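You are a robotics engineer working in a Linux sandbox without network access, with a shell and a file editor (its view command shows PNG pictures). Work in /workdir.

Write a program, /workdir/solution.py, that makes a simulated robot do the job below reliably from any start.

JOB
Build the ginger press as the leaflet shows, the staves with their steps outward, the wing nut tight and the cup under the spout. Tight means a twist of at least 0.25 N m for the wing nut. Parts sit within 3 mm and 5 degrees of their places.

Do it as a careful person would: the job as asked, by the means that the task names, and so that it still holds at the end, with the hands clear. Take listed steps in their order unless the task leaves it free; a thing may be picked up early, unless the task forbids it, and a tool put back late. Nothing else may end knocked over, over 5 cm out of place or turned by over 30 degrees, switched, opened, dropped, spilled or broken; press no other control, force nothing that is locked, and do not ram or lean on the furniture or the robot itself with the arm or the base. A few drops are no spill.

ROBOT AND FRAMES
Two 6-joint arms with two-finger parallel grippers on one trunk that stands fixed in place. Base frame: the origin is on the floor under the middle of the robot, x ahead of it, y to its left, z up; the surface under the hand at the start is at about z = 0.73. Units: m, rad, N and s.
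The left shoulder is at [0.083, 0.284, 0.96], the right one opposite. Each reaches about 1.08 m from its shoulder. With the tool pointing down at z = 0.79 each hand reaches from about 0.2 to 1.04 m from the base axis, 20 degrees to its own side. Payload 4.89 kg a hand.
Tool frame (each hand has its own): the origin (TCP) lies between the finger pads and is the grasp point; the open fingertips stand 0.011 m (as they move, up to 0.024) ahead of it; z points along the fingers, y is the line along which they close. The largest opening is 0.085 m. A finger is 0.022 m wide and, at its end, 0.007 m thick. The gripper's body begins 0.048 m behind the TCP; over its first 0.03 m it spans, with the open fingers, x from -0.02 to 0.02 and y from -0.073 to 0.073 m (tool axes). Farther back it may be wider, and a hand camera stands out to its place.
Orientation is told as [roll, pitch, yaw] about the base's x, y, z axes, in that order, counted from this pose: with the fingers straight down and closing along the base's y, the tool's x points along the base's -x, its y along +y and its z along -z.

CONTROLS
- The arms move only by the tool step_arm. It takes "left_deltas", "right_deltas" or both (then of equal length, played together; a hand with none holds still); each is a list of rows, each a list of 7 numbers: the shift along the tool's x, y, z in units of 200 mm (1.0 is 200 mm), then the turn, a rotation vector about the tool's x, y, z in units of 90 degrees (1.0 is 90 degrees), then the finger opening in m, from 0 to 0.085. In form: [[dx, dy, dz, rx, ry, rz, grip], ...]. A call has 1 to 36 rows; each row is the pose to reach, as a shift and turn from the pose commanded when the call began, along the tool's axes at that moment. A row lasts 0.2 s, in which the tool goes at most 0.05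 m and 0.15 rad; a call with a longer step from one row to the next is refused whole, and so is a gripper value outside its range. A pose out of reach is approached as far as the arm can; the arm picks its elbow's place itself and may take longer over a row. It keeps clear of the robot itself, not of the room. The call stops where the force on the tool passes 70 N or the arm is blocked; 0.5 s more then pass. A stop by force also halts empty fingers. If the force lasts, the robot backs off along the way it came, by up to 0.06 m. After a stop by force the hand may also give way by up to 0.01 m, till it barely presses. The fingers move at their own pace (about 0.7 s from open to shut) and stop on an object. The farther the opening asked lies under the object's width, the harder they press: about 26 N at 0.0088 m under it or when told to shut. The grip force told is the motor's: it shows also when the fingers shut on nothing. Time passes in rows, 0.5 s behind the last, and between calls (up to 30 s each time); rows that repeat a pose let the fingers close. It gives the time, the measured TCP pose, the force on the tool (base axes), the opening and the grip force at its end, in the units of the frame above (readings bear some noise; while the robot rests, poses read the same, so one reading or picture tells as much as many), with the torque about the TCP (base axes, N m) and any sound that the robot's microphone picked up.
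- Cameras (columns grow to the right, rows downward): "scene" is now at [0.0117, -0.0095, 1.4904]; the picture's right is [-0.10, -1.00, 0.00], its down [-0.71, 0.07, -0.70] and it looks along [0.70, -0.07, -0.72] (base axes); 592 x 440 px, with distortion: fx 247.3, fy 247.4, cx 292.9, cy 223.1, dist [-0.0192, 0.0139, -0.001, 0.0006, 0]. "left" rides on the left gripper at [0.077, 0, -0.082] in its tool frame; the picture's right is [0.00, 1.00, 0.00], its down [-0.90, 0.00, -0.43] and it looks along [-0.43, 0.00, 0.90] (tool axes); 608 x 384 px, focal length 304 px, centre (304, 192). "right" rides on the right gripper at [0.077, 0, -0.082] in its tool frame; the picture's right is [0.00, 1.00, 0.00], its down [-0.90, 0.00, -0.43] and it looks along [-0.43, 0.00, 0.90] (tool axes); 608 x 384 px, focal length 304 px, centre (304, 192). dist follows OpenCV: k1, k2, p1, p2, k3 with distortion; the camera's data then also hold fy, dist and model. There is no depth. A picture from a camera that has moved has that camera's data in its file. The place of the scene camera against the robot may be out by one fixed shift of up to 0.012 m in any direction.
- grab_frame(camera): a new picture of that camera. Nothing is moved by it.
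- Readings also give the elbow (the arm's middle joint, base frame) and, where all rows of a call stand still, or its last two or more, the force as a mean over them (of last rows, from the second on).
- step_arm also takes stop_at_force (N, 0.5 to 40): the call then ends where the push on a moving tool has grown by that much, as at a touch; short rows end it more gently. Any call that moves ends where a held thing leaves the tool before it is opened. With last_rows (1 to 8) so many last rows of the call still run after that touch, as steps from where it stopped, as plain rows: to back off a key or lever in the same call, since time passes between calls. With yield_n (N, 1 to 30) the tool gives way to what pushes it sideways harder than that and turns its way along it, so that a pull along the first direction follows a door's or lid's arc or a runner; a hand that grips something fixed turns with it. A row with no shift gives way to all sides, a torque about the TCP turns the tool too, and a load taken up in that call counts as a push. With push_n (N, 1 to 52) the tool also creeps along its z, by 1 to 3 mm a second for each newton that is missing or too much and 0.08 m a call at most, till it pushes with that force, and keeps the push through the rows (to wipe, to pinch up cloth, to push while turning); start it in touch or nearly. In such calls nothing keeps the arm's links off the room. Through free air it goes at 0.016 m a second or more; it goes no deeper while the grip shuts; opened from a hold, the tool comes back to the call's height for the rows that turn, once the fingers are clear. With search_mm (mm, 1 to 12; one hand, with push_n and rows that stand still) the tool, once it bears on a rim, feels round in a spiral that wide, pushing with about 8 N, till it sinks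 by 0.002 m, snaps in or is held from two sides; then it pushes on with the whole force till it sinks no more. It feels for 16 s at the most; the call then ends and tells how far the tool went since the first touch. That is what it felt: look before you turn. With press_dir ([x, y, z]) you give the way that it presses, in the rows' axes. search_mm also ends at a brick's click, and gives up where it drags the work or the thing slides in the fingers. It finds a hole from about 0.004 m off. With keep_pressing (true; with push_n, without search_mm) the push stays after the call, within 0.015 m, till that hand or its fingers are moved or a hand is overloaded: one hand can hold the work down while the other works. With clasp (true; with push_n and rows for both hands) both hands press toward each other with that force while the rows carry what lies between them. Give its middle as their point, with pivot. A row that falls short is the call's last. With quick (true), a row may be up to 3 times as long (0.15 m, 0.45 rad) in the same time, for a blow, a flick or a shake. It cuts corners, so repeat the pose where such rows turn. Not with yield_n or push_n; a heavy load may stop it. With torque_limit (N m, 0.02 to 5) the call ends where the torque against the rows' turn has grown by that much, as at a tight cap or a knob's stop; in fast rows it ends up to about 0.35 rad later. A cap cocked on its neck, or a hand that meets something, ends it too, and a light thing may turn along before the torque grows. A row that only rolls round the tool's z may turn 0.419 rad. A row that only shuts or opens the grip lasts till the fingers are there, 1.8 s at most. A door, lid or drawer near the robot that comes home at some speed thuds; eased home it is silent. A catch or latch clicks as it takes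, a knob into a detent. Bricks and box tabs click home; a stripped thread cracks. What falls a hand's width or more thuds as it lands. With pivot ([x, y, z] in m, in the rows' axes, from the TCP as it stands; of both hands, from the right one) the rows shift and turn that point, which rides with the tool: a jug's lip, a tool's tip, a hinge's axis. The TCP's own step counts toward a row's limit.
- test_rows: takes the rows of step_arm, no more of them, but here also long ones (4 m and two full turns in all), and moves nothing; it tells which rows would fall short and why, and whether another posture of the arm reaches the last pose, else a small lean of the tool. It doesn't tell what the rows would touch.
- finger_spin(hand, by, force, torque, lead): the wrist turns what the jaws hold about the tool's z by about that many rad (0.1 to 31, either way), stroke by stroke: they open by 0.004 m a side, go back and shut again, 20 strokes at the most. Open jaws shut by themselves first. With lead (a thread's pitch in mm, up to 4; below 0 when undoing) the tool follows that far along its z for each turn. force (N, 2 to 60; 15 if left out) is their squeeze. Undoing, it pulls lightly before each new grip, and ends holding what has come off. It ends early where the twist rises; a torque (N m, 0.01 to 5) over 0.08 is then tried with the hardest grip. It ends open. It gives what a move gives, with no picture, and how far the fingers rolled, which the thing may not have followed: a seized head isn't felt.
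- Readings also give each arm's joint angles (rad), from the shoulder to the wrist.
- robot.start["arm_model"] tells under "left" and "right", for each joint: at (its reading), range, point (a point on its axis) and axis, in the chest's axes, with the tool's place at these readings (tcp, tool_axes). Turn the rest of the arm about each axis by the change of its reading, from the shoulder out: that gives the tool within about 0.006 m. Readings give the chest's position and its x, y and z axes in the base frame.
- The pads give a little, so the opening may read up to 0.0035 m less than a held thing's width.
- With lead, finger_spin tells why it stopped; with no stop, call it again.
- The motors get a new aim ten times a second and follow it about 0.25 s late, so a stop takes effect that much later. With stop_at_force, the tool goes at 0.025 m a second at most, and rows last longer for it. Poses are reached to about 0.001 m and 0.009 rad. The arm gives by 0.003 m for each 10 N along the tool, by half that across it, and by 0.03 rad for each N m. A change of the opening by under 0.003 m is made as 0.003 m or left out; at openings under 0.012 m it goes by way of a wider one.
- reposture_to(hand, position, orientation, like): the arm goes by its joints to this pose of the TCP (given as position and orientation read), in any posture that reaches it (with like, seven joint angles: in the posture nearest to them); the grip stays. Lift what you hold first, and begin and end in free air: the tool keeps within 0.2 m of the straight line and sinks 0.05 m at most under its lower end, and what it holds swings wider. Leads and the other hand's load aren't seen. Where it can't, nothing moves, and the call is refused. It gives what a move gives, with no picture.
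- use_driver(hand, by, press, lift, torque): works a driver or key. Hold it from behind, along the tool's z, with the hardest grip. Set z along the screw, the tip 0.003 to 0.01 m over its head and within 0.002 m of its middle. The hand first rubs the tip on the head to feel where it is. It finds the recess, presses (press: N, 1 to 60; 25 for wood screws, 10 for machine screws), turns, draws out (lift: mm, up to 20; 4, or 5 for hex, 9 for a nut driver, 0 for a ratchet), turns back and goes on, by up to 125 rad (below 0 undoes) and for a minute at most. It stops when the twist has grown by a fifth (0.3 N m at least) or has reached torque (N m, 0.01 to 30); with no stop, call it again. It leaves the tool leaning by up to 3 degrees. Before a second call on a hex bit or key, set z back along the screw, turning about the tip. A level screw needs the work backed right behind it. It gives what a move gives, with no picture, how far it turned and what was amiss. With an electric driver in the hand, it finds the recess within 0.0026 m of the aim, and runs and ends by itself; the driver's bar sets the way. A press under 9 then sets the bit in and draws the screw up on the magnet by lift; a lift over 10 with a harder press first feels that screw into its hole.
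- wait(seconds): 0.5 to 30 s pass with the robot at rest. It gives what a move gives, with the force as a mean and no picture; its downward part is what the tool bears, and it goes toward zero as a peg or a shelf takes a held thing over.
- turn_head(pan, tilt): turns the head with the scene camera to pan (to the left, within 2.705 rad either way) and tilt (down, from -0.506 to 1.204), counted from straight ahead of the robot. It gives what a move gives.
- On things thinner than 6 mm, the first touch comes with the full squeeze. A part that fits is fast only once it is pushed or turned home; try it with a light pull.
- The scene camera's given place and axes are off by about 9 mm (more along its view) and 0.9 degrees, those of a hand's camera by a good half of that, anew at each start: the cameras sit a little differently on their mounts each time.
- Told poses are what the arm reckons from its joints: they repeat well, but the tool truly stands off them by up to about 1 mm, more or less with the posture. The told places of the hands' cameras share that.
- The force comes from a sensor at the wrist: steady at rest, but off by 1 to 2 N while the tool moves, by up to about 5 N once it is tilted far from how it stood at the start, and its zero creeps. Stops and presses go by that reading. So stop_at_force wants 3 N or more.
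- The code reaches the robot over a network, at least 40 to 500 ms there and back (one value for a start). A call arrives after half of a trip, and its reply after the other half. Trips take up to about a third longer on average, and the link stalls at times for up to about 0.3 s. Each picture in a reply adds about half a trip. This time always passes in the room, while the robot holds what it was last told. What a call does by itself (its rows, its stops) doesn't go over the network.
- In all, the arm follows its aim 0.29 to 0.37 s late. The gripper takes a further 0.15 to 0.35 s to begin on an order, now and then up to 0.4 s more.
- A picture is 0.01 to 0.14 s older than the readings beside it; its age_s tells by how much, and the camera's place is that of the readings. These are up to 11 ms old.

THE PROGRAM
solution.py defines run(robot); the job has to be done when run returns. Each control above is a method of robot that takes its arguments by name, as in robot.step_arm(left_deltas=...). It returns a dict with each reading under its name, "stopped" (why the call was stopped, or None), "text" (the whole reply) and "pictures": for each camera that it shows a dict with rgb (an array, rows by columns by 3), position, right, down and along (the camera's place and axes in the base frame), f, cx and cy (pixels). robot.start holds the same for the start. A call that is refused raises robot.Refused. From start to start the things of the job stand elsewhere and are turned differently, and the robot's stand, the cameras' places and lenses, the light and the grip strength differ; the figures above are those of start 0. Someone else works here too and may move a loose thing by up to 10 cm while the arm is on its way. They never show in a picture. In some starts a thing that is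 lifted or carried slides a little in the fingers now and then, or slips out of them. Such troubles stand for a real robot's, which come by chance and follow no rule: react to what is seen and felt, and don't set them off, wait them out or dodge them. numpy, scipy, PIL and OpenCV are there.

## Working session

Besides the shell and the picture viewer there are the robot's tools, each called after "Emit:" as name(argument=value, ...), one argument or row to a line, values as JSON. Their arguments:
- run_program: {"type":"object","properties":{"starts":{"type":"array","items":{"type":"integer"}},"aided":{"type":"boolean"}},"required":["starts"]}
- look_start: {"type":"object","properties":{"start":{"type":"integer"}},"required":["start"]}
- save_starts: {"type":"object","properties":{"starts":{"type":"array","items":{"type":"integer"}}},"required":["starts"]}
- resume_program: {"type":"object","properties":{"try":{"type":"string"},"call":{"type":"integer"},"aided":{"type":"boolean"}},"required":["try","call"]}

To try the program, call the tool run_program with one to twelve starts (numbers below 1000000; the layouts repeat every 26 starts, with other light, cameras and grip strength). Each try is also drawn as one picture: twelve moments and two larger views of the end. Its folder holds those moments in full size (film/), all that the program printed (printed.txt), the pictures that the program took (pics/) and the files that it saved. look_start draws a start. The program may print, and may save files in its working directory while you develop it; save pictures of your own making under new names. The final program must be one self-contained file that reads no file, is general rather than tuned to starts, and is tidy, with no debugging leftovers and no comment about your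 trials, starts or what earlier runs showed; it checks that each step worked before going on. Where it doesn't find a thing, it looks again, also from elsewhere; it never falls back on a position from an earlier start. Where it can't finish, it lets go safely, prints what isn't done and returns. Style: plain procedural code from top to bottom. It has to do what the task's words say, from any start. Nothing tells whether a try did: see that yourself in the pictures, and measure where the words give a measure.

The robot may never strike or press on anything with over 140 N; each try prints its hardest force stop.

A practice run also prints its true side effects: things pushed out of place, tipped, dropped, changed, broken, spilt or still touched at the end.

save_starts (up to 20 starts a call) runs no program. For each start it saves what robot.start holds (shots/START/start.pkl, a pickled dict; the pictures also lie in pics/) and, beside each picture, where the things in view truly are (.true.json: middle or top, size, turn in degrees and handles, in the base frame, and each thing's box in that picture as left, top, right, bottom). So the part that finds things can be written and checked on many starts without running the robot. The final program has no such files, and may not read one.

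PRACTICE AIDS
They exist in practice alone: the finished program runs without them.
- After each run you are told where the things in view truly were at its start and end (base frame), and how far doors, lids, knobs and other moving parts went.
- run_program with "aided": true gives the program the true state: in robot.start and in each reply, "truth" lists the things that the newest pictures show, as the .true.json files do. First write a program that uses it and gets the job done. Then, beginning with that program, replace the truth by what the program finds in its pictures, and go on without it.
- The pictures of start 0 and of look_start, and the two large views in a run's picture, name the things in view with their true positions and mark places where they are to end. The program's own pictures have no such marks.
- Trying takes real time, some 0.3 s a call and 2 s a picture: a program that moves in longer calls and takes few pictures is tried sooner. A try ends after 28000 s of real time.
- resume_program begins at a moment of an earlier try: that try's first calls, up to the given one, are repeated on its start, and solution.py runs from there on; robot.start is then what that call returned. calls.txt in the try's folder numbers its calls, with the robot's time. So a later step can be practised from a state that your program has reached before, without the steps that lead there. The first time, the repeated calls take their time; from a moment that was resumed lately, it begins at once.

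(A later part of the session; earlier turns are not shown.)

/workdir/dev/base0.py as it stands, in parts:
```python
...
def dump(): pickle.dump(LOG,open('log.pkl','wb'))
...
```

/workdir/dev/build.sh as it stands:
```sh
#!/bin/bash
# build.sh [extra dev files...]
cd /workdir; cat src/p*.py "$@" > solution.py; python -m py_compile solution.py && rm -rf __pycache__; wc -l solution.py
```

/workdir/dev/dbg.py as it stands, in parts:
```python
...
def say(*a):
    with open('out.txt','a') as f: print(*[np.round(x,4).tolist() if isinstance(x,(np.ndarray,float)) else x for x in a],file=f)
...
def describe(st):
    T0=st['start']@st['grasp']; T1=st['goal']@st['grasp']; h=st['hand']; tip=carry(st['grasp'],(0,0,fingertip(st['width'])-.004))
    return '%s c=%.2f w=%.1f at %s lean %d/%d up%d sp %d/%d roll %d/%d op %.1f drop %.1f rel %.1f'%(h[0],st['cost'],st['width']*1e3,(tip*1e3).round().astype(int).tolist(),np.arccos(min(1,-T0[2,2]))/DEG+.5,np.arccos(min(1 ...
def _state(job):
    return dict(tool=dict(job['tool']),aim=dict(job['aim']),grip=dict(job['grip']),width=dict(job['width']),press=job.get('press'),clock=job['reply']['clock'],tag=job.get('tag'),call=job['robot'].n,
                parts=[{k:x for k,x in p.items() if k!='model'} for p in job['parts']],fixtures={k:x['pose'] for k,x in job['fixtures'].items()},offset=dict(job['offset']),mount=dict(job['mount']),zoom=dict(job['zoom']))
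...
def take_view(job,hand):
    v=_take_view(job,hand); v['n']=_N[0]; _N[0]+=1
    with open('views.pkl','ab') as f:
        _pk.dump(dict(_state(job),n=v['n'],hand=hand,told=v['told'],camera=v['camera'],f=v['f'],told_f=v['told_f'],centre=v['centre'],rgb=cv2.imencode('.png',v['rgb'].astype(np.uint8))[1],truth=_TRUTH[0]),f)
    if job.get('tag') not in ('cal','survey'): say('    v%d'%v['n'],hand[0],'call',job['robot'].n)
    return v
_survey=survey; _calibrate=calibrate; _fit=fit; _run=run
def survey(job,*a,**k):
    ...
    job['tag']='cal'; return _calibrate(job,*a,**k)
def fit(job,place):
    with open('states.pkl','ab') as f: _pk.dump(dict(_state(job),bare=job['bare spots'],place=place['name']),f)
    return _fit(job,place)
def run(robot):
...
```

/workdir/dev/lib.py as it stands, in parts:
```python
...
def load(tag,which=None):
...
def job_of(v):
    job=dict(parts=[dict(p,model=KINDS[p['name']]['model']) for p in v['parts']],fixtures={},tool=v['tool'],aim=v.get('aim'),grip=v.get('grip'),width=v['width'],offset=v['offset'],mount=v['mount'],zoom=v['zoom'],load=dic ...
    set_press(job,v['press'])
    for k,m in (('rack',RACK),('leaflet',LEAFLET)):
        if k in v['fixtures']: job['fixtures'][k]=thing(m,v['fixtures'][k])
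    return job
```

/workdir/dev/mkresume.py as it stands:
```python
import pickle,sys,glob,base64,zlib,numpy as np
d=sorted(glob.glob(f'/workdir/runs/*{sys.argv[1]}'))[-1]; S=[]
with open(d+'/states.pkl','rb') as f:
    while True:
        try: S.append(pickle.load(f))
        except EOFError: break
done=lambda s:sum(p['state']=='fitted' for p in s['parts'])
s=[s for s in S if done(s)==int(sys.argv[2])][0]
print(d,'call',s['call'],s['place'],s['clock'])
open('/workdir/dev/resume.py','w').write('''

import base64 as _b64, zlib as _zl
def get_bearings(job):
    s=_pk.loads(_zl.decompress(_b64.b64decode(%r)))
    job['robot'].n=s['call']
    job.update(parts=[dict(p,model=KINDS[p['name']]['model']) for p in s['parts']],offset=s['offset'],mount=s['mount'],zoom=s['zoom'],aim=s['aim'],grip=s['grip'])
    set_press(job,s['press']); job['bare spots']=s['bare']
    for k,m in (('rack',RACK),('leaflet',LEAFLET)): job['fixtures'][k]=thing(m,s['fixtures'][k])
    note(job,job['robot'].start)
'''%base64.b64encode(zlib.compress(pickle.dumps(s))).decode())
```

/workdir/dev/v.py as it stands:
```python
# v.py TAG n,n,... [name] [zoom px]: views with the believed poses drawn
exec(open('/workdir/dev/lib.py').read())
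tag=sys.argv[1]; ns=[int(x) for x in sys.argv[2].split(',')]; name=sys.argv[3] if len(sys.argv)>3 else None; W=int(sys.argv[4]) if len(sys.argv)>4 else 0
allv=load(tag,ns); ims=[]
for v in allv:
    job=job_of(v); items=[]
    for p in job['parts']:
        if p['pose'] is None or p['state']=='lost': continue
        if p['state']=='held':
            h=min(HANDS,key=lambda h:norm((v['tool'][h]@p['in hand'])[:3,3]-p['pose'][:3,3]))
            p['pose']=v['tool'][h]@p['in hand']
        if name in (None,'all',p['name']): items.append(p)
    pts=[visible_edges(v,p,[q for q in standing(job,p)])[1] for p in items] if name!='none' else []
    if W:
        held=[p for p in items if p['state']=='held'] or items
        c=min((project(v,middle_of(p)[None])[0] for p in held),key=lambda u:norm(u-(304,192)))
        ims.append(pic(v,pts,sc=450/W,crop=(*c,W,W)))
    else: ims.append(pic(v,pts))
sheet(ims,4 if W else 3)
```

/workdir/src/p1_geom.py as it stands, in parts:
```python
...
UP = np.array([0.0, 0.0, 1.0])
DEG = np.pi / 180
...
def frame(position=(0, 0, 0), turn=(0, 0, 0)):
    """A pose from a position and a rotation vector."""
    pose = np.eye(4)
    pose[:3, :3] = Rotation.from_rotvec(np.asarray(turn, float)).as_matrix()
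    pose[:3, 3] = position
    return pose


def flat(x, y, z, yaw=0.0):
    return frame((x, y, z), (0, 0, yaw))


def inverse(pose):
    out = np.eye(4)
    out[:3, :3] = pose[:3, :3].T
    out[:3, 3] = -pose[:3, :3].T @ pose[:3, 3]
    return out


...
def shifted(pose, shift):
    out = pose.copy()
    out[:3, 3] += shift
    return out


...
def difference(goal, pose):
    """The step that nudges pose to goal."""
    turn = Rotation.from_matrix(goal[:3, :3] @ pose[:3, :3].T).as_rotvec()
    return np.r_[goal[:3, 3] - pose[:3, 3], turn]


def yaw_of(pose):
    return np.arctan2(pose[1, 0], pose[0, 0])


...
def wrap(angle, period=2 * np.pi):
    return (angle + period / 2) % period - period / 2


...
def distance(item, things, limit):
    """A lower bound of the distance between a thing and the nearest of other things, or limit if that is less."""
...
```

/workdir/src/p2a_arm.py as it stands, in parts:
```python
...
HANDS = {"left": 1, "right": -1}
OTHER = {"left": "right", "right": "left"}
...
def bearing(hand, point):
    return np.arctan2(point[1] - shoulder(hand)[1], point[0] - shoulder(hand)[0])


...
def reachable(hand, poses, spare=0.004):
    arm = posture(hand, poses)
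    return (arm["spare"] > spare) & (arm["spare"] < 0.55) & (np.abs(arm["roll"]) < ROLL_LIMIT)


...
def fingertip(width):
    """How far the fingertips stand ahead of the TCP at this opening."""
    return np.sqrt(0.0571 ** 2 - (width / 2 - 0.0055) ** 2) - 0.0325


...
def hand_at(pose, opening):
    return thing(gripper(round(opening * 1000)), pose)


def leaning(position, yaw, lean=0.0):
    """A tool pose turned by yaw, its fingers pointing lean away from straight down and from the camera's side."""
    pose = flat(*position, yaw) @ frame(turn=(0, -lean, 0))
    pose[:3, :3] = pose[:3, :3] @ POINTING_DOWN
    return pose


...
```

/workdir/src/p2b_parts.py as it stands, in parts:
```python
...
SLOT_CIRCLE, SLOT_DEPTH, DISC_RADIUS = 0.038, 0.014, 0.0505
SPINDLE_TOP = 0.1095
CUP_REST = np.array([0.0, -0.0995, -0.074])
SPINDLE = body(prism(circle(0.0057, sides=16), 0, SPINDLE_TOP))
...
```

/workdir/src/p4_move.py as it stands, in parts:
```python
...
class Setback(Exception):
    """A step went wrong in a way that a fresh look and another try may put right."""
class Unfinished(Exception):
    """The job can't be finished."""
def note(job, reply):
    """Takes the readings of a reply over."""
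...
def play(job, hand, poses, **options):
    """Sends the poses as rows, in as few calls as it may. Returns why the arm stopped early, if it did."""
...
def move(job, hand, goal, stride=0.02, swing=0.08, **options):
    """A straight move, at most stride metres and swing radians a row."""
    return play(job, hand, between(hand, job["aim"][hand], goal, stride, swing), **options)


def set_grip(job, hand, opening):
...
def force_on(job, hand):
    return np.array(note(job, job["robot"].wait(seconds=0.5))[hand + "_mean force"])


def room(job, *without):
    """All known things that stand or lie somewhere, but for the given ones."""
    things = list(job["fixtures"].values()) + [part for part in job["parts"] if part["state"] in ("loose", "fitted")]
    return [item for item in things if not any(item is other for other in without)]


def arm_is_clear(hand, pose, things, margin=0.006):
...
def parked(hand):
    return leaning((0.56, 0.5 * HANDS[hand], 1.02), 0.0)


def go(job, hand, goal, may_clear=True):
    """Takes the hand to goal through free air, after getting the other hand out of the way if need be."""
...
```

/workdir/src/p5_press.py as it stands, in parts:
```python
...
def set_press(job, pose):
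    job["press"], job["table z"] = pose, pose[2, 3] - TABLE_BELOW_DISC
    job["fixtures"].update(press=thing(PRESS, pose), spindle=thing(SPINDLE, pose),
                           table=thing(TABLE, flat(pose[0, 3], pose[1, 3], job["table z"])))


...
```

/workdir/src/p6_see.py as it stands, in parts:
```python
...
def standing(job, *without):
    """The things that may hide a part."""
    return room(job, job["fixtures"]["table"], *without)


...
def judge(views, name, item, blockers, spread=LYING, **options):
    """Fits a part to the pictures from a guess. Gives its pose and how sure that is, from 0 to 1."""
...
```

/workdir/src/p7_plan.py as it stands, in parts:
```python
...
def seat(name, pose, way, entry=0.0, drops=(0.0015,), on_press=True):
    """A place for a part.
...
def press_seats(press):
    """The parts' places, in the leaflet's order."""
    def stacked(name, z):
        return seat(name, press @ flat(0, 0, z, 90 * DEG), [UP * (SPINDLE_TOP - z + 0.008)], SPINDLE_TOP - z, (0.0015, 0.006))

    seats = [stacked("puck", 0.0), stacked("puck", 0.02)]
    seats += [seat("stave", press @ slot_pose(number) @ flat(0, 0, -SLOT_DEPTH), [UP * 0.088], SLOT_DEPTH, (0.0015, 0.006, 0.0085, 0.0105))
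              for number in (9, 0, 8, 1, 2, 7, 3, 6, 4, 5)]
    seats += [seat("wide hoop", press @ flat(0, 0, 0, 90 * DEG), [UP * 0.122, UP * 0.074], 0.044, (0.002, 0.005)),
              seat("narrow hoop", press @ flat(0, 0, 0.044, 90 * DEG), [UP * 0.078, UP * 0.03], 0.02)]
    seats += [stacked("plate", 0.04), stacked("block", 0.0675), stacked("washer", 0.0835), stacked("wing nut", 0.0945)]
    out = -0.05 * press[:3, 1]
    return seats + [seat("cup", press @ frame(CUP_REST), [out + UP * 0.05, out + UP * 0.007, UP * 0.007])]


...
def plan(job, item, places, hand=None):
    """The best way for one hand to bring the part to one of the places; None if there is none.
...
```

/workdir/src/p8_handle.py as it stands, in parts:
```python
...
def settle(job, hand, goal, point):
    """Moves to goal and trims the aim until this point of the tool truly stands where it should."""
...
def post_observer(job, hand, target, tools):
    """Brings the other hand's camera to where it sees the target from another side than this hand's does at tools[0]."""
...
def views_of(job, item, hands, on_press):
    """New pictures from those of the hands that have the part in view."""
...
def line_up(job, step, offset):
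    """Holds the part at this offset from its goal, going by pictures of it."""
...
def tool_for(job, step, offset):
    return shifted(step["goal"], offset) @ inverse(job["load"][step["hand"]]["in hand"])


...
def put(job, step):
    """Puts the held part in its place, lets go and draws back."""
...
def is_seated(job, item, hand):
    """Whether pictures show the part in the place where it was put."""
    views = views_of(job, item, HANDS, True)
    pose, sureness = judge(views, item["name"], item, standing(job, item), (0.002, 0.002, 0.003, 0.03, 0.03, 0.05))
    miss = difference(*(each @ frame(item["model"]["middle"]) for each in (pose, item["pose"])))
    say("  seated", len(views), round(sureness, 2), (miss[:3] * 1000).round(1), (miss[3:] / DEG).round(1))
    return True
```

```bash
cd /workdir; grep -v "anchor" runs/013_start10/out.txt | cut -c1-170 | awk '/^    v/{printf "%s ",$1$2; next}{print}'
```

```text
wide hoop t=623 call 298 press r c=1.41 w=9.0 at [63, 0, 9] lean 0/0 up0 sp 96/71 roll 53/-105 op 27.0 drop 5.0 rel 27.0
v0r   seen wide hoop 0.6 [0.1, -0.4, 0.1] [0.0, -0.0, 0.2]
  grip 9.0 10.1 41.5 [-0.3, 0.7, -0.2] [-0.2, -0.2, 0.2]
  no observer
v1r   in hand 1 0.62 [-0.4, -0.2, -0.7] [0.2, -0.3, -0.5] foot [-0.7, -0.5, 0.4]
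v2r   in hand 1 0.64 [-0.1, 0.0, 0.4] [-0.2, -0.1, 0.1] foot [0.1, -0.1, -0.6]
  entry [0.0, 0.0, 0.0] off [-0.3, -0.3, 38.2] False [-0.4, 0.6, -0.6]
  down 4.5 False [-0.6, 0.5, -1.0]
v3r   seated 1 0.0 [0.3, -0.9, -0.5] [-0.2, 0.3, 0.2]
narrow hoop t=673 call 323 press l c=0.96 w=9.0 at [58, 0, 9] lean 0/0 up0 sp 75/56 roll -143/106 op 27.0 drop 1.5 rel 27.0
v4l   seen narrow hoop 0.73 [0.8, -0.2, 0.1] [0.0, 0.0, 1.4]
  grip 9.0 10.1 41.4 [0.5, -0.3, 0.3] [0.2, 0.4, -0.4]
v5l v6r   in hand 2 0.55 [-1.4, -0.4, -0.9] [0.2, -0.2, 0.2] foot [0.3, 1.5, 0.7]
v7l v8r   in hand 2 0.63 [-0.2, 0.4, -1.5] [-0.3, -0.7, -0.4] foot [-0.1, 0.4, 0.8]
  entry [0.0, 0.0, 0.0] off [0.5, 0.5, 13.8] False [0.1, -1.2, 0.1]
  down 1.6 False [-0.2, -0.3, 0.6]
v9l v10r   seated 2 0.7 [0.3, 0.8, 0.3] [0.3, 0.0, -0.3]
plate t=725 call 350 press r c=1.85 w=34.0 at [0, 0, 22] lean 15/15 up0 sp 36/102 roll 4/-4 op 52.0 drop 6.0 rel 40.0
v11r   seen plate 0.02 [-2.4, -0.4, 0.0] [-0.0, 0.0, -0.1]
SETBACK the plate isn't where it was
v12r plate t=743 call 355 press r c=2.47 w=34.0 at [0, 0, 22] lean 15/15 up0 sp 14/102 roll 15/-4 op 52.0 drop 6.0 rel 40.0
v13r   seen plate 0.85 [0.6, -0.0, 0.1] [0.0, -0.0, 0.1]
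  grip 34.0 33.6 42.3 [-0.2, 0.0, 0.5] [0.5, 0.1, 0.7]
v14l v15r   in hand 2 0.79 [0.8, 0.3, -0.2] [0.2, 0.5, 0.1] foot [-1.1, -0.0, -0.1]
  entry [0.0, 0.0, 0.0] off [-0.0, -0.2, 64.1] False [-0.8, -0.3, -0.2]
  down 6.1 False [-0.5, -0.1, 0.3]
v16l v17r   seated 2 0.79 [1.3, 0.6, -0.0] [-0.3, 0.1, -0.1]
block t=782 call 375 press r c=1.14 w=28.0 at [0, 0, 10] lean 0/0 up0 sp 212/29 roll -67/70 op 46.0 drop 1.5 rel 46.0
v18r   seen block 0.77 [0.8, -0.2, -0.2] [0.0, -0.0, -0.2]
  grip 28.0 27.9 41.7 [-0.4, 0.1, -0.4] [0.9, 0.5, 0.5]
v19l v20r   in hand 2 0.73 [0.1, 0.6, 0.8] [0.0, -0.3, -0.2] foot [-0.6, -0.0, -0.8]
  entry [0.0, 0.0, 0.0] off [0.0, 0.3, 36.3] False [-0.2, 0.3, -0.1]
  down 1.2 False [-0.4, 0.5, -0.1]
v21l v22r   seated 2 0.74 [0.2, 0.7, 0.9] [0.7, -0.3, 0.5]
washer t=817 call 395 press r c=1.38 w=28.0 at [0, 0, 8] lean 0/0 up0 sp 265/25 roll -4/-4 op 46.0 drop 1.5 rel 46.0
v23r   seen washer 0.79 [0.9, -0.0, 0.0] [-0.0, -0.0, 1.6]
  grip 28.0 27.9 41.8 [-0.6, -0.1, 0.3] [-0.1, -0.3, 0.5]
v24l v25r   in hand 2 0.77 [-0.5, 0.4, 0.8] [-0.1, -0.4, -0.0] foot [0.4, 0.5, -0.8]
  entry [0.0, 0.0, 0.0] off [0.5, -0.2, 20.8] False [-0.9, -0.1, -0.4]
  down 1.0 False [-0.3, -0.2, -0.3]
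v26l v27r   seated 2 0.79 [1.2, -0.4, 0.6] [-0.3, -0.7, -0.1]
wing nut t=857 call 416 ('table', [0.685, 0.007, 0.742]) r c=2.60 w=22.0 at [0, 0, 11] lean 15/15 up0 sp 14/236 roll 32/5 op 40.0 drop 1.5 rel 40.0
v28r   seen wing nut 0.85 [0.2, -0.3, 0.2] [0.0, -0.0, -0.1]
  grip 22.0 21.3 41.5 [-0.5, 0.0, 0.6] [-0.4, -0.0, 0.2]
v29r   in hand 1 0.77 [0.7, 0.6, -0.5] [-0.2, -0.4, -0.6] foot [-0.9, 0.2, 0.3]
  down 1.7 False [-1.0, -0.1, -0.7]
wing nut t=891 call 433 ('table', [0.638, -0.12, 0.73]) r c=3.62 w=57.4 at [0, 4, 15] lean 45/45 up0 sp 130/431 roll 77/14 op 75.4 drop 1.5 rel 75.4
v30r   seen wing nut 0.85 [0.8, 0.5, 0.1] [-0.0, -0.0, 1.2]
  grip 57.4 58.0 42.2 [-1.9, 0.1, 1.1] [0.0, 0.3, 0.3]
v31r   in hand 1 0.77 [3.2, 0.4, -3.0] [-0.0, 3.4, -0.0] foot [-4.9, -2.4, -0.4]
v32r   in hand 1 0.89 [-1.6, 0.3, 2.8] [-0.1, -2.7, 0.1] foot [3.2, 2.3, -0.6]
v33r   in hand 1 0.83 [0.2, -0.2, -0.5] [-0.6, 0.0, 0.3] foot [-0.5, -0.2, 0.2]
  down 2.2 False [-1.4, -0.7, 0.4]
wing nut t=924 call 452 press l c=0.59 w=24.0 at [0, 0, 12] lean 15/15 up0 sp 200/51 roll -28/-73 op 42.0 drop 1.5 rel 42.0
UNFINISHED nut is next
```

View /workdir/runs/013_start10/film.png

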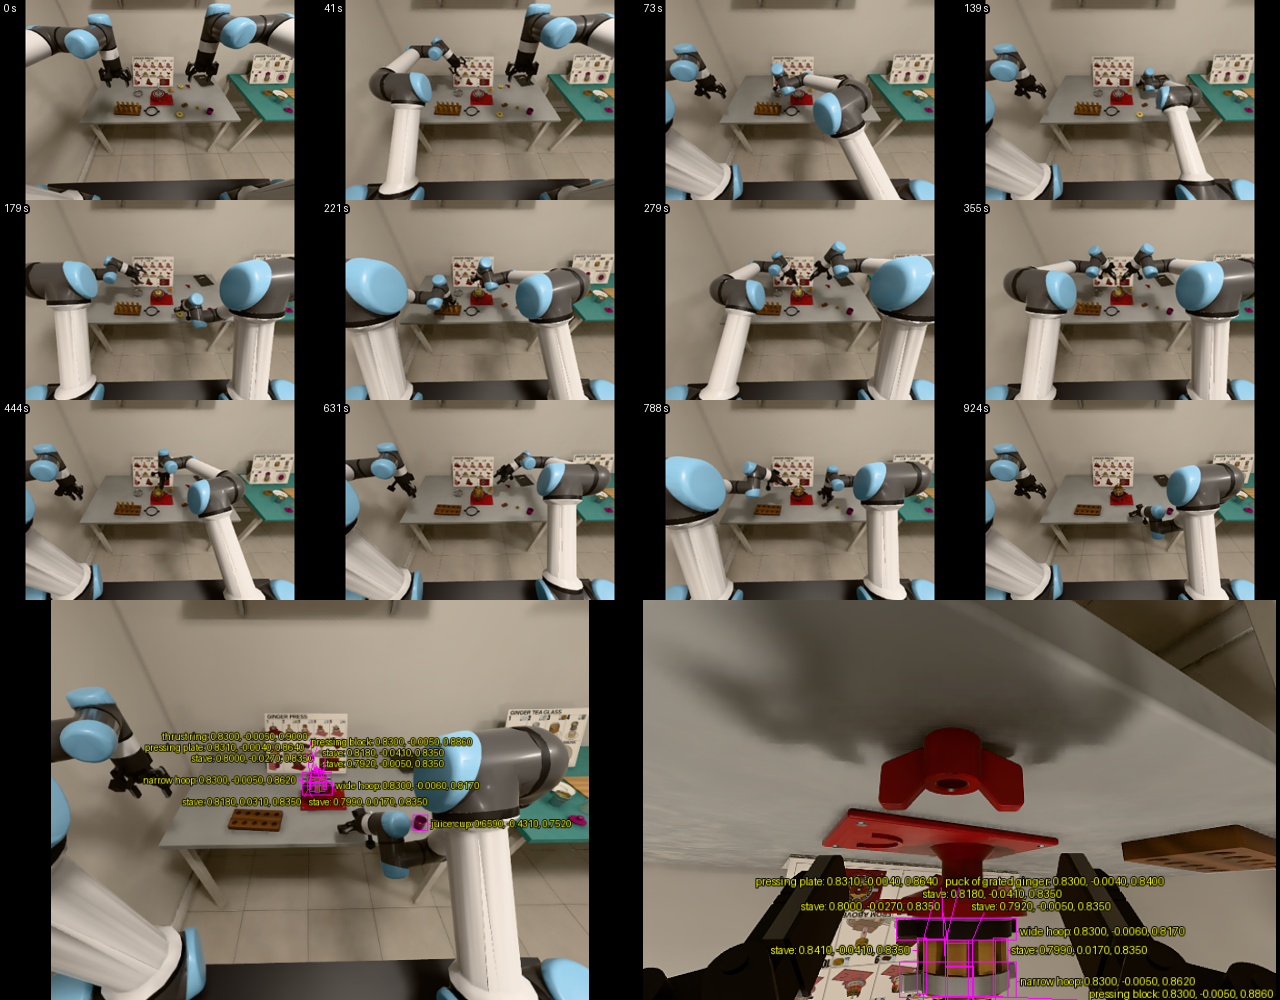

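```bash
cd /workdir
python - <<'E'
p='dev/mkresume.py'; s=open(p).read()
s=s.replace('''s=[s for s in S if done(s)==int(sys.argv[2])][0]
''','''if sys.argv[2][0]=='v':
    with open(d+'/views.pkl','rb') as f:
        while True:
            v=pickle.load(f)
            if v['n']==int(sys.argv[2][1:]): break
    s=dict(S[-1],**{k:v[k] for k in ('parts','fixtures','grip')},call=int(sys.argv[3]),aim={})
    for p in s['parts']:
        if p['state']=='held': p['state']='loose'; p['pose']=v['tool'][v['hand']]@p['in hand']; p['pose'][2,3]=s['press'][2,3]-.08
elif sys.argv[2][0]=='c': s=[s for s in S if s['call']==int(sys.argv[2][1:])][-1]
else: s=[s for s in S if done(s)==int(sys.argv[2])][0]
''')
open(p,'w').write(s)
p='dev/dbg.py'; s=open(p).read()
s=s.replace('''def fit(job,place):
    with open('states.pkl','ab') as f: _pk.dump(dict(_state(job),bare=job['bare spots'],place=place['name']),f)
    return _fit(job,place)''','''def save_state(job,name):
    with open('states.pkl','ab') as f: _pk.dump(dict(_state(job),bare=job['bare spots'],place=name),f)
_take=take
def take(job,item,step):
    save_state(job,item['name']); return _take(job,item,step)''').replace(" _fit=fit;","")
open(p,'w').write(s)
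E
python dev/mkresume.py 013_start10 v33 452; tail -n 3 runs/013_start10/calls.txt; head -n 3 runs/013_start10/calls.txt
cat > dev/e_nut.py <<'E'

def nut_truth(job):
    tr=job['reply'].get('truth') or []
    tr=tr['things'] if isinstance(tr,dict) else tr
    return [(t['name'],t['centre'],t['yaw'],t.get('tilt')) for t in tr if t['name'] in('wing nut','thrust ring','pressing block')]
def report(job,hand,label,hold):
    r=note(job,job['robot'].wait(seconds=.5)); T=job['tool'][hand]; N=T@hold; F=np.array(r[hand+'_mean force']); M=np.array(r[hand+'_torque'])
    tw=M[2]+np.cross(T[:3,3]-job['press'][:3,3],F)[2]
    say(label,'foot',((N[:3,3]-job['press'][:3,3])*1000).round(1),'yaw',round(yaw_of(N)/DEG,1),'F',F.round(1),'M',M.round(3),'twist',round(tw,3),'w',round(job['width'][hand]*1000,1))
def about(job,pose,angle,dz=0):
    c=job['press'][:3,3]; return flat(c[0],c[1],dz,angle)@flat(-c[0],-c[1],0)@pose
def fit(job,place):
    item=[p for p in job['parts'] if p['name']=='wing nut'][0]; job['tag']='nut'
    step=plan(job,item,[place]); say(describe(step)); hand=step['hand']
    take(job,item,step); way=place['way']
    go(job,hand,tool_for(job,step,way[0]))
    post_observer(job,hand,step['goal'][:3,3]+way[0],[about(job,tool_for(job,step,o),a) for o in way+[np.zeros(3)] for a in (0,-.8,-1.6)])
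    line_up(job,step,way[0]); hold=item['in hand']
    aim=settle(job,hand,tool_for(job,step,UP*.018),hold[:3,3]); report(job,hand,'above',hold); save_state(job,'above'); say('call',job['robot'].n); say(job['reply']['text'])
    st=move(job,hand,shifted(aim,-UP*.016),stride=.001,stop_at_force=4); report(job,hand,'touch',hold)
    take_view(job,OTHER[hand])
    for k in range(3):
        T=job['aim'][hand]; down=(T[:3,:3].T@-UP).tolist()
        st=play(job,hand,[about(job,T,-.1*i) for i in range(1,6)],push_n=6,press_dir=down,torque_limit=.3); job['aim'][hand]=job['tool'][hand]
        if k==0: say(job['reply']['text'])
        report(job,hand,'turned',hold)
    T=job['aim'][hand]
    move(job,hand,shifted(T,UP*.004),stride=.001,stop_at_force=4); report(job,hand,'pulled',hold)
    move(job,hand,T); report(job,hand,'back',hold)
    take_view(job,OTHER[hand]); set_grip(job,hand,.068); take_view(job,OTHER[hand]); take_view(job,hand); say(nut_truth(job)); say('call',job['robot'].n); save_state(job,'let go')
    raise Unfinished('experiment')
E
dev/build.sh dev/dbg.py dev/resume.py dev/e_nut.py
```

```text
/workdir/runs/013_start10 call 452 wing nut 857.6
450 921.6 s step_arm
451 922.8 s wait
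452 924.4 s step_arm
1 3.5 s step_arm
2 3.6 s grab_frame
3 10.4 s step_arm
1727 solution.py
```

Emit:
resume_program(
  try="013_start10",
  call=452,
  aided=true,
)

```text
start 10: the program ran to its end; ended at 974 s after 34 calls; force stops 0; side effects: none; picture: runs/014_start10/film.png
truly, at the start (base frame, m): stave middle [0.68, 0.344, 0.774], turned -4.0 degrees; stave middle [0.677, 0.302, 0.774], turned -4.0 degrees; stave middle [0.674, 0.26, 0.774], turned -4.0 degrees; stave middle [0.671, 0.218, 0.774], turned -4.0 degrees; stave middle [0.668, 0.176, 0.774], turned -4.0 degrees; stave middle [0.735, 0.34, 0.774], turned -4.0 degrees; stave middle [0.732, 0.298, 0.774], turned -4.0 degrees; stave middle [0.729, 0.256, 0.774], turned -4.0 degrees; stave middle [0.726, 0.214, 0.774], turned -4.0 degrees; stave middle [0.723, 0.172, 0.774], turned -4.0 degrees; wide hoop middle [0.687, 0.054, 0.737], turned 175.0 degrees; narrow hoop middle [0.926, 0.196, 0.737], turned -62.0 degrees; puck of grated ginger middle [1.025, -0.245, 0.74], turned 105.0 degrees; puck of grated ginger middle [0.64, -0.177, 0.74], turned -6.0 degrees; pressing plate middle [0.972, -0.136, 0.744], turned -24.0 degrees; pressing block middle [0.753, -0.24, 0.738], turned 116.0 degrees
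truly, at the end (base frame, m): stave middle [0.861, 0.018, 0.835], turned 36.0 degrees; stave middle [0.842, 0.031, 0.835], turned 72.0 degrees; stave middle [0.841, -0.041, 0.835], turned -72.0 degrees; stave middle [0.861, -0.027, 0.835], turned -36.0 degrees; stave middle [0.868, -0.005, 0.835], turned 0.0 degrees; stave middle [0.799, 0.017, 0.835], turned 144.0 degrees; stave middle [0.792, -0.005, 0.835], turned 180.0 degrees; stave middle [0.8, -0.027, 0.835], turned -144.0 degrees; stave middle [0.818, 0.031, 0.835], turned 109.0 degrees; stave middle [0.818, -0.041, 0.835], turned -108.0 degrees; wide hoop middle [0.83, -0.006, 0.817], turned 0.0 degrees; narrow hoop middle [0.83, -0.005, 0.862], turned 180.0 degrees; puck of grated ginger middle [0.828, -0.004, 0.82], turned 114.0 degrees; puck of grated ginger middle [0.83, -0.004, 0.84], turned -3.0 degrees; pressing plate middle [0.831, -0.004, 0.864], turned -41.0 degrees; pressing block middle [0.83, -0.005, 0.886], turned -90.0 degrees
Not finished: experiment
```

```bash
cd /workdir; d=$(ls -d runs/*start10 | tail -1); grep -v "anchor" $d/out.txt | cut -c1-250
```

```text
l c=0.59 w=24.0 at [0, 0, 12] lean 15/15 up0 sp 200/51 roll -28/-73 op 42.0 drop 1.5 rel 42.0
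    v0 l call 455
  seen wing nut 0.71 [0.8, 0.4, 0.1] [0.0, 0.0, -2.4]
  grip 24.0 23.9 42.0 [-0.3, 0.1, 0.6] [0.4, 0.1, -0.1]
    v1 l call 464
    v2 r call 465
  in hand 2 0.7 [-0.2, -0.2, -0.1] [-0.8, -0.1, -0.5] foot [-0.0, -0.2, 0.1]
above foot [0.4, 0.1, 113.6] yaw -90.0 F [0.4, 0.1, 0.4] M [0.0, 0.07, 0.01] twist 0.008 w 23.9
call 468
clock: 953.9
left_position: [0.8305, 0.0011, 0.955]
left_orientation: [-0.009, -0.26, -1.581]
left_ft_force: [0.4, 0.3, 0.3]
left_mean force: [0.43, 0.11, 0.36]
left_torque: [0.0, 0.07, 0.01]
left_grip_width: 0.0239
left_gripper_force: 41.5
left_joint angles: [0.274, 0.967, 0.0, 0.653, 1.679, 1.318, -1.3]
left_elbow: [0.395, 0.3191, 1.2021]
right_position: [0.7596, -0.0874, 0.9922]
right_orientation: [0.008, -0.862, 0.873]
right_ft_force: [-1.3, -0.9, 0.6]
right_mean force: [-1.32, -0.75, 0.64]
right_torque: [0.04, -0.1, 0.0]
right_grip_width: 0.0851
right_gripper_force: 0.1
right_joint angles: [0.096, 0.524, 0.0, 1.712, 2.925, 1.002, -0.572]
right_elbow: [0.271, -0.393, 1.3282]
chest position: [0.0, -0.0002, 0.9599]
chest axes: [[1.0, 0.0, 0.0], [0.0, 1.0, 0.0], [0.0, 0.0, 1.0]]
head pan, tilt: [-0.007, 0.775]
   # 469 step_arm STOP stopped in row 9 (left hand): the force on the tool changed by as much as was asked; the commanded pose now lies on the row's line, as far along as th 
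touch foot [0.0, -0.2, 106.5] yaw -90.1 F [-3.1, 0.2, 0.2] M [0.06, -0.04, 0.01] twist 0.026 w 23.9
    v3 r call 471
clock: 959.6
left_position: [0.8328, 0.0001, 0.9477]
left_orientation: [-0.01, -0.26, -2.075]
left_ft_force: [-3.5, 0.2, 3.9]
left_torque: [0.03, 0.04, 0.03]
left_grip_width: 0.0239
left_gripper_force: 41.8
left_joint angles: [0.276, 1.14, 0.0, 0.298, 1.368, 1.319, -1.81]
left_elbow: [0.4299, 0.308, 1.1371]
right_position: [0.7594, -0.0874, 0.9924]
right_orientation: [0.007, -0.862, 0.873]
right_ft_force: [-1.5, -0.8, 0.5]
right_torque: [0.03, -0.12, -0.01]
right_grip_width: 0.0851
right_gripper_force: 0.1
right_joint angles: [0.096, 0.524, 0.0, 1.712, 2.925, 1.002, -0.572]
right_elbow: [0.271, -0.393, 1.3282]
left joints allow a turn about the tool's z of: [1.222, -4.887]
chest position: [-0.0002, -0.0002, 0.9599]
chest axes: [[1.0, 0.0, 0.0002], [0.0, 1.0, 0.0], [-0.0002, 0.0, 1.0]]
head pan, tilt: [-0.007, 0.775]
turned foot [0.2, -0.0, 106.3] yaw -118.4 F [-3.4, 0.1, 3.8] M [0.03, 0.05, 0.01] twist 0.025 w 23.9
   # 474 step_arm  left hand out of reach, approached as far as the arm can: row 2 (row 2: joint 3 at its end (1 is at the shoulder); short by 0.0 m and 0.035 rad)
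turned foot [0.5, -0.3, 106.3] yaw -128.2 F [5.9, -5.9, 6.0] M [-0.11, 0.07, 0.12] twist 0.076 w 23.9
   # 476 step_arm  left hand out of reach, approached as far as the arm can: row 1 (row 1: joint 3 at its end (1 is at the shoulder); short by 0.0 m and 0.087 rad)
turned foot [0.5, -0.4, 106.3] yaw -129.0 F [11.7, -6.8, 5.4] M [-0.03, -0.07, 0.15] twist 0.08 w 23.9
   # 478 step_arm STOP stopped in row 5 (left hand): the force on the tool changed by as much as was asked; the commanded pose now lies on the row's line, as far along as th 
pulled foot [0.5, -0.4, 106.3] yaw -128.9 F [7.4, -4.1, -0.9] M [0.05, 0.13, 0.02] twist -0.023 w 23.9
back foot [0.5, -0.3, 106.3] yaw -128.9 F [8.0, -4.4, -0.8] M [0.06, 0.13, 0.03] twist -0.017 w 23.9
    v4 r call 482
    v5 r call 485
    v6 l call 486
[('pressing block', [0.83, -0.005, 0.886], -90.0, 0)]
call 486
UNFINISHED experiment
```

```bash
cd /workdir; python dev/v.py 014_start10 2,3,5,6 "wing nut" 160
```

```text
(no output)
```

View /workdir/view/a.png

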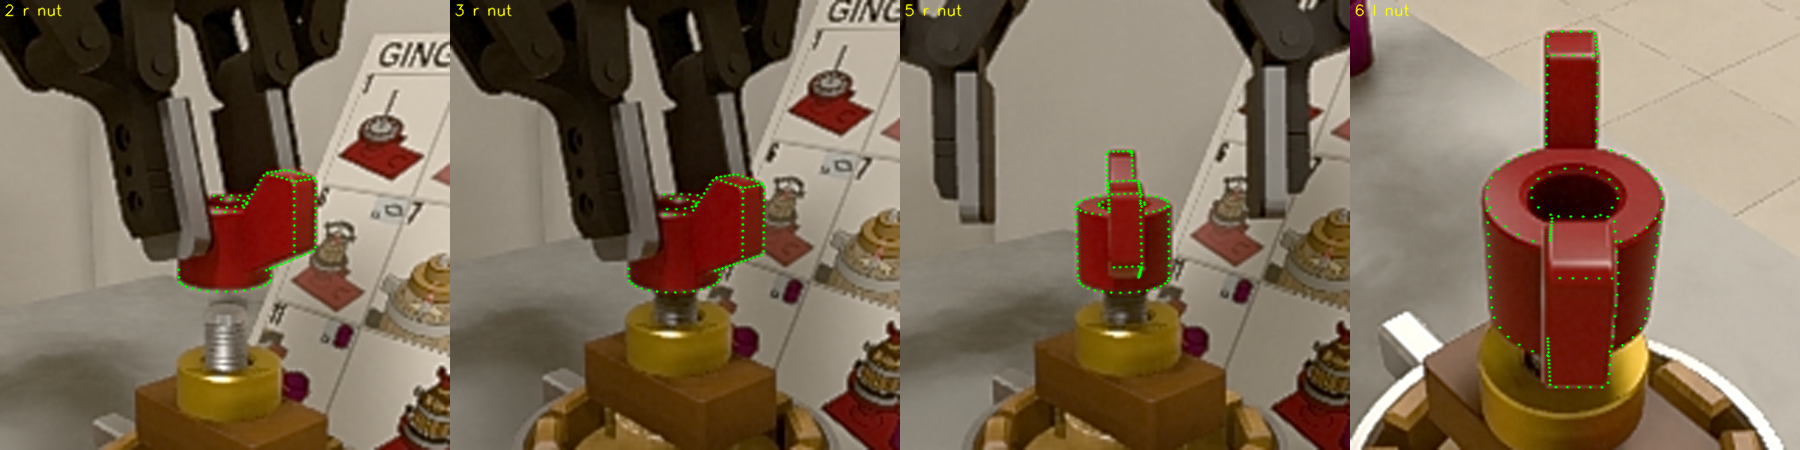

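```bash
cd /workdir
python - <<'E'
p='src/p7_plan.py'; s=open(p).read()
s=s.replace('''    seats += [stacked("plate", 0.04), stacked("block", 0.0675), stacked("washer", 0.0835), stacked("wing nut", 0.0945)]
''','''    seats += [stacked("plate", 0.04), stacked("block", 0.068), stacked("washer", 0.0843)]
    nut = seat("wing nut", press @ flat(0, 0, NUT_START), [UP * 0.012], SPINDLE_TOP - NUT_START, (-0.001,))
    seats += [dict(nut, poses=np.array([press @ flat(0, 0, NUT_START, yaw) for yaw in np.arange(0, 360, 15) * DEG]))]
''')
open(p,'w').write(s)
p='src/p2b_parts.py'; s=open(p).read()
s=s.replace("SPINDLE_TOP = 0.1095\n","SPINDLE_TOP, NUT_START, NUT_HOME = 0.1095, 0.1063, 0.0955\n")
open(p,'w').write(s)
E
mv src/p8_handle.py src/p8a_handle.py
cat > src/p8b_nut.py <<'E'


# ---------------------------------------------------------------- screwing the wing nut down

PITCH, TIGHT = 0.00175, 0.36
NUT_OPENING = 0.072
NUT_GRIPS = ((0.024, 0.013), (0.0574, 0.02))


def wrench(job, yaw, lean, height, quarter):
    """The tool on the nut at this height: across the hub for an even quarter, across the wing tips for an odd one."""
    width, above_foot = NUT_GRIPS[quarter % 2]
    return job["press"] @ leaning((0, 0, height + above_foot), yaw, lean) @ frame((0, 0, 0.004 - fingertip(width)))


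def choose_swing(job, nut):
    """The hand and the lean with which the tool can swing farthest round the spindle, and the ends of that swing."""
    things, options = room(job, nut), []
    for hand in HANDS:
        for lean in np.arange(0, 46, 7.5) * DEG:
            def is_free(yaw):
                tools = np.array([wrench(job, yaw, lean, height, 0) for height in (NUT_HOME, NUT_START + 0.012)])
                return (reachable(hand, tools, 0.012).all() and arm_is_clear(hand, tools[0], things)
                        and distance(hand_at(tools[0], NUT_OPENING), things, 0.005) >= 0.005)

            middle, ends = bearing(hand, job["press"][:3, 3]) - yaw_of(job["press"]), []
            for way in (-1, 1):
                steps = next((k for k in range(21) if not is_free(middle + way * k * 5 * DEG)), 21)
                ends.append(middle + way * (steps - 1) * 5 * DEG)
            quarters = min(2, int((ends[1] - ends[0]) / (95 * DEG)))
            if quarters > 0:
                options.append((lean - quarters, hand, lean, *ends))
    if not options:
        raise Unfinished("no hand can swing round the wing nut")
    return min(options)[1:]


def twist_on_nut(job, hand):
    """The torque about the spindle with which the nut resists being turned clockwise."""
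    force = force_on(job, hand)
    lever = job["tool"][hand][:3, 3] - job["press"][:3, 3]
    return job["reply"][hand + "_torque"][2] + np.cross(lever, force)[2]


def see_nut(job, hand, nut):
    """Fits the height and the turn of the nut on the spindle to a new picture."""
    views = views_of(job, nut, [hand], True)
    pose, sureness = judge(views, "wing nut", nut, standing(job, nut), (0.0004, 0.0004, 0.002, 0.01, 0.01, 0.3))
    local = inverse(job["press"]) @ pose
    say("  nut", round(sureness, 2), "z", round(local[2, 3] * 1000, 1), "dyaw", round(difference(pose, nut["pose"])[5] / DEG, 1))
    if sureness < 0.4:
        raise Setback("the wing nut isn't on the spindle")
    nut["pose"] = job["press"] @ flat(0, 0, local[2, 3], yaw_of(local))
    return local[2, 3], yaw_of(local)


def tighten(job, nut):
    """Turns the nut down stroke by stroke until it resists with more than the twist that counts as tight."""
    hand, lean, low, high = choose_swing(job, nut)
    say("swing", hand, lean / DEG, low / DEG, high / DEG)
    go(job, OTHER[hand], parked(OTHER[hand]))
    job["grip"][hand] = NUT_OPENING
    go(job, hand, wrench(job, low, lean, NUT_START + 0.012, 0))
    yaw = low
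    for _ in range(45):
        height, turn = see_nut(job, hand, nut)
        quarter = int((high - turn) // (np.pi / 2))
        start = turn + quarter * np.pi / 2
        play(job, hand, [wrench(job, each, lean, height, quarter) for each in np.linspace(yaw, start, int(abs(start - yaw) / 0.13) + 2)[1:]])
        zero = twist_on_nut(job, hand)
        width = set_grip(job, hand, NUT_GRIPS[quarter % 2][0] - 0.012)
        z0 = twist_on_nut(job, hand)
        pace = 0.12 if height > NUT_HOME + 0.002 else 0.04
        sunk = lambda each: height - 0.0005 - PITCH * (start - each) / (2 * np.pi)
        stopped = play(job, hand, [wrench(job, each, lean, sunk(each), quarter) for each in np.linspace(start, low, int((start - low) / pace) + 2)[1:]], torque_limit=0.15)
        yaw = low + wrap(yaw_of(inverse(job["press"]) @ job["tool"][hand] @ frame(turn=(0, np.pi, 0))) - low - np.pi * 0.75) + np.pi * 0.75
        say("  stroke", quarter % 2, round(start / DEG), round(yaw / DEG), "w", round(width * 1000, 1), "twist", round(zero, 3), round(z0, 3), round(twist_on_nut(job, hand), 3), job["reply"][hand + "_mean force"], "t", job["reply"]["clock"])
        if stopped:
            aim = yaw
            for k in range(40):
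                aim -= 2 * DEG
                if aim < low - 0.1: break
                play(job, hand, [wrench(job, aim, lean, sunk(aim), quarter)] * 2)
                yaw = low + wrap(yaw_of(inverse(job["press"]) @ job["tool"][hand] @ frame(turn=(0, np.pi, 0))) - low - np.pi * 0.75) + np.pi * 0.75
                tw = twist_on_nut(job, hand) - zero
                say("    aim", round(aim / DEG, 1), round(yaw / DEG, 1), round(tw, 3), job["reply"][hand + "_mean force"])
                if tw > 0.6: break
        set_grip(job, hand, NUT_OPENING)
        nut["pose"] = job["press"] @ flat(0, 0, sunk(yaw) + 0.0005, turn + yaw - start)
        if stopped and tw > 0.6:
            see_nut(job, hand, nut)
            return
E
cat > dev/e_nut.py <<'E'

def fit(job,place):
    item=[p for p in job['parts'] if p['name']=='wing nut'][0]; job['tag']='nut'
    step=plan(job,item,[place]); say(describe(step)); hand=step['hand']
    take(job,item,step); put(job,step); item['state']='fitted'; is_seated(job,item,hand)
    tighten(job,item)
    raise Unfinished('experiment')
E
dev/build.sh dev/dbg.py dev/resume.py dev/e_nut.py; python - <<'E'
exec(open('/workdir/dev/lib.py').read())
job=job_of(load('014_start10',[6])[0]); nut=[p for p in job['parts'] if p['name']=='wing nut'][0]
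P0=job['press'].copy()
for x,y in ((.83,-.004),(.88,-.055),(.88,-.004),(.93,-.004),(.93,.045)):
    d=np.array([x,y,P0[2,3]])-job['press'][:3,3]
    for it in [p for p in job['parts'] if p['state']=='fitted']+[job['fixtures']['leaflet']]: it['pose']=shifted(it['pose'],d)
    set_press(job,shifted(job['press'],d)); t=time.time(); r=choose_swing(job,nut); print(x,y,r[0],np.array(r[1:])/DEG,time.time()-t)
T=wrench(job,.3,.4,.1,0); print(yaw_of(inverse(job["press"]) @ T @ frame(turn=(0, np.pi, 0))))
E
```

```text
1797 solution.py
0.83 -0.004 right [  0.         -71.60378116 128.39621884] 0.6194136142730713
0.88 -0.055 right [  7.5        -30.98945227  79.01054773] 0.3986995220184326
0.88 -0.004 left [ 15.         -77.32662019  22.67337981] 0.38116979598999023
0.93 -0.004 left [ 30.         -75.96693016  24.03306984] 0.24042916297912598
0.93 0.045 left [ 22.5        -73.30205675  26.69794325] 0.24565768241882324
0.3000000000000001
```

```bash
cd /workdir && wc -l src/*.py
```

```text
  198 src/p1_geom.py
  120 src/p2a_arm.py
   94 src/p2b_parts.py
  173 src/p3_fit.py
  161 src/p4_move.py
  187 src/p5_press.py
  249 src/p6_see.py
  202 src/p7_plan.py
  197 src/p8a_handle.py
   92 src/p8b_nut.py
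   64 src/p9_run.py
 1737 total
```

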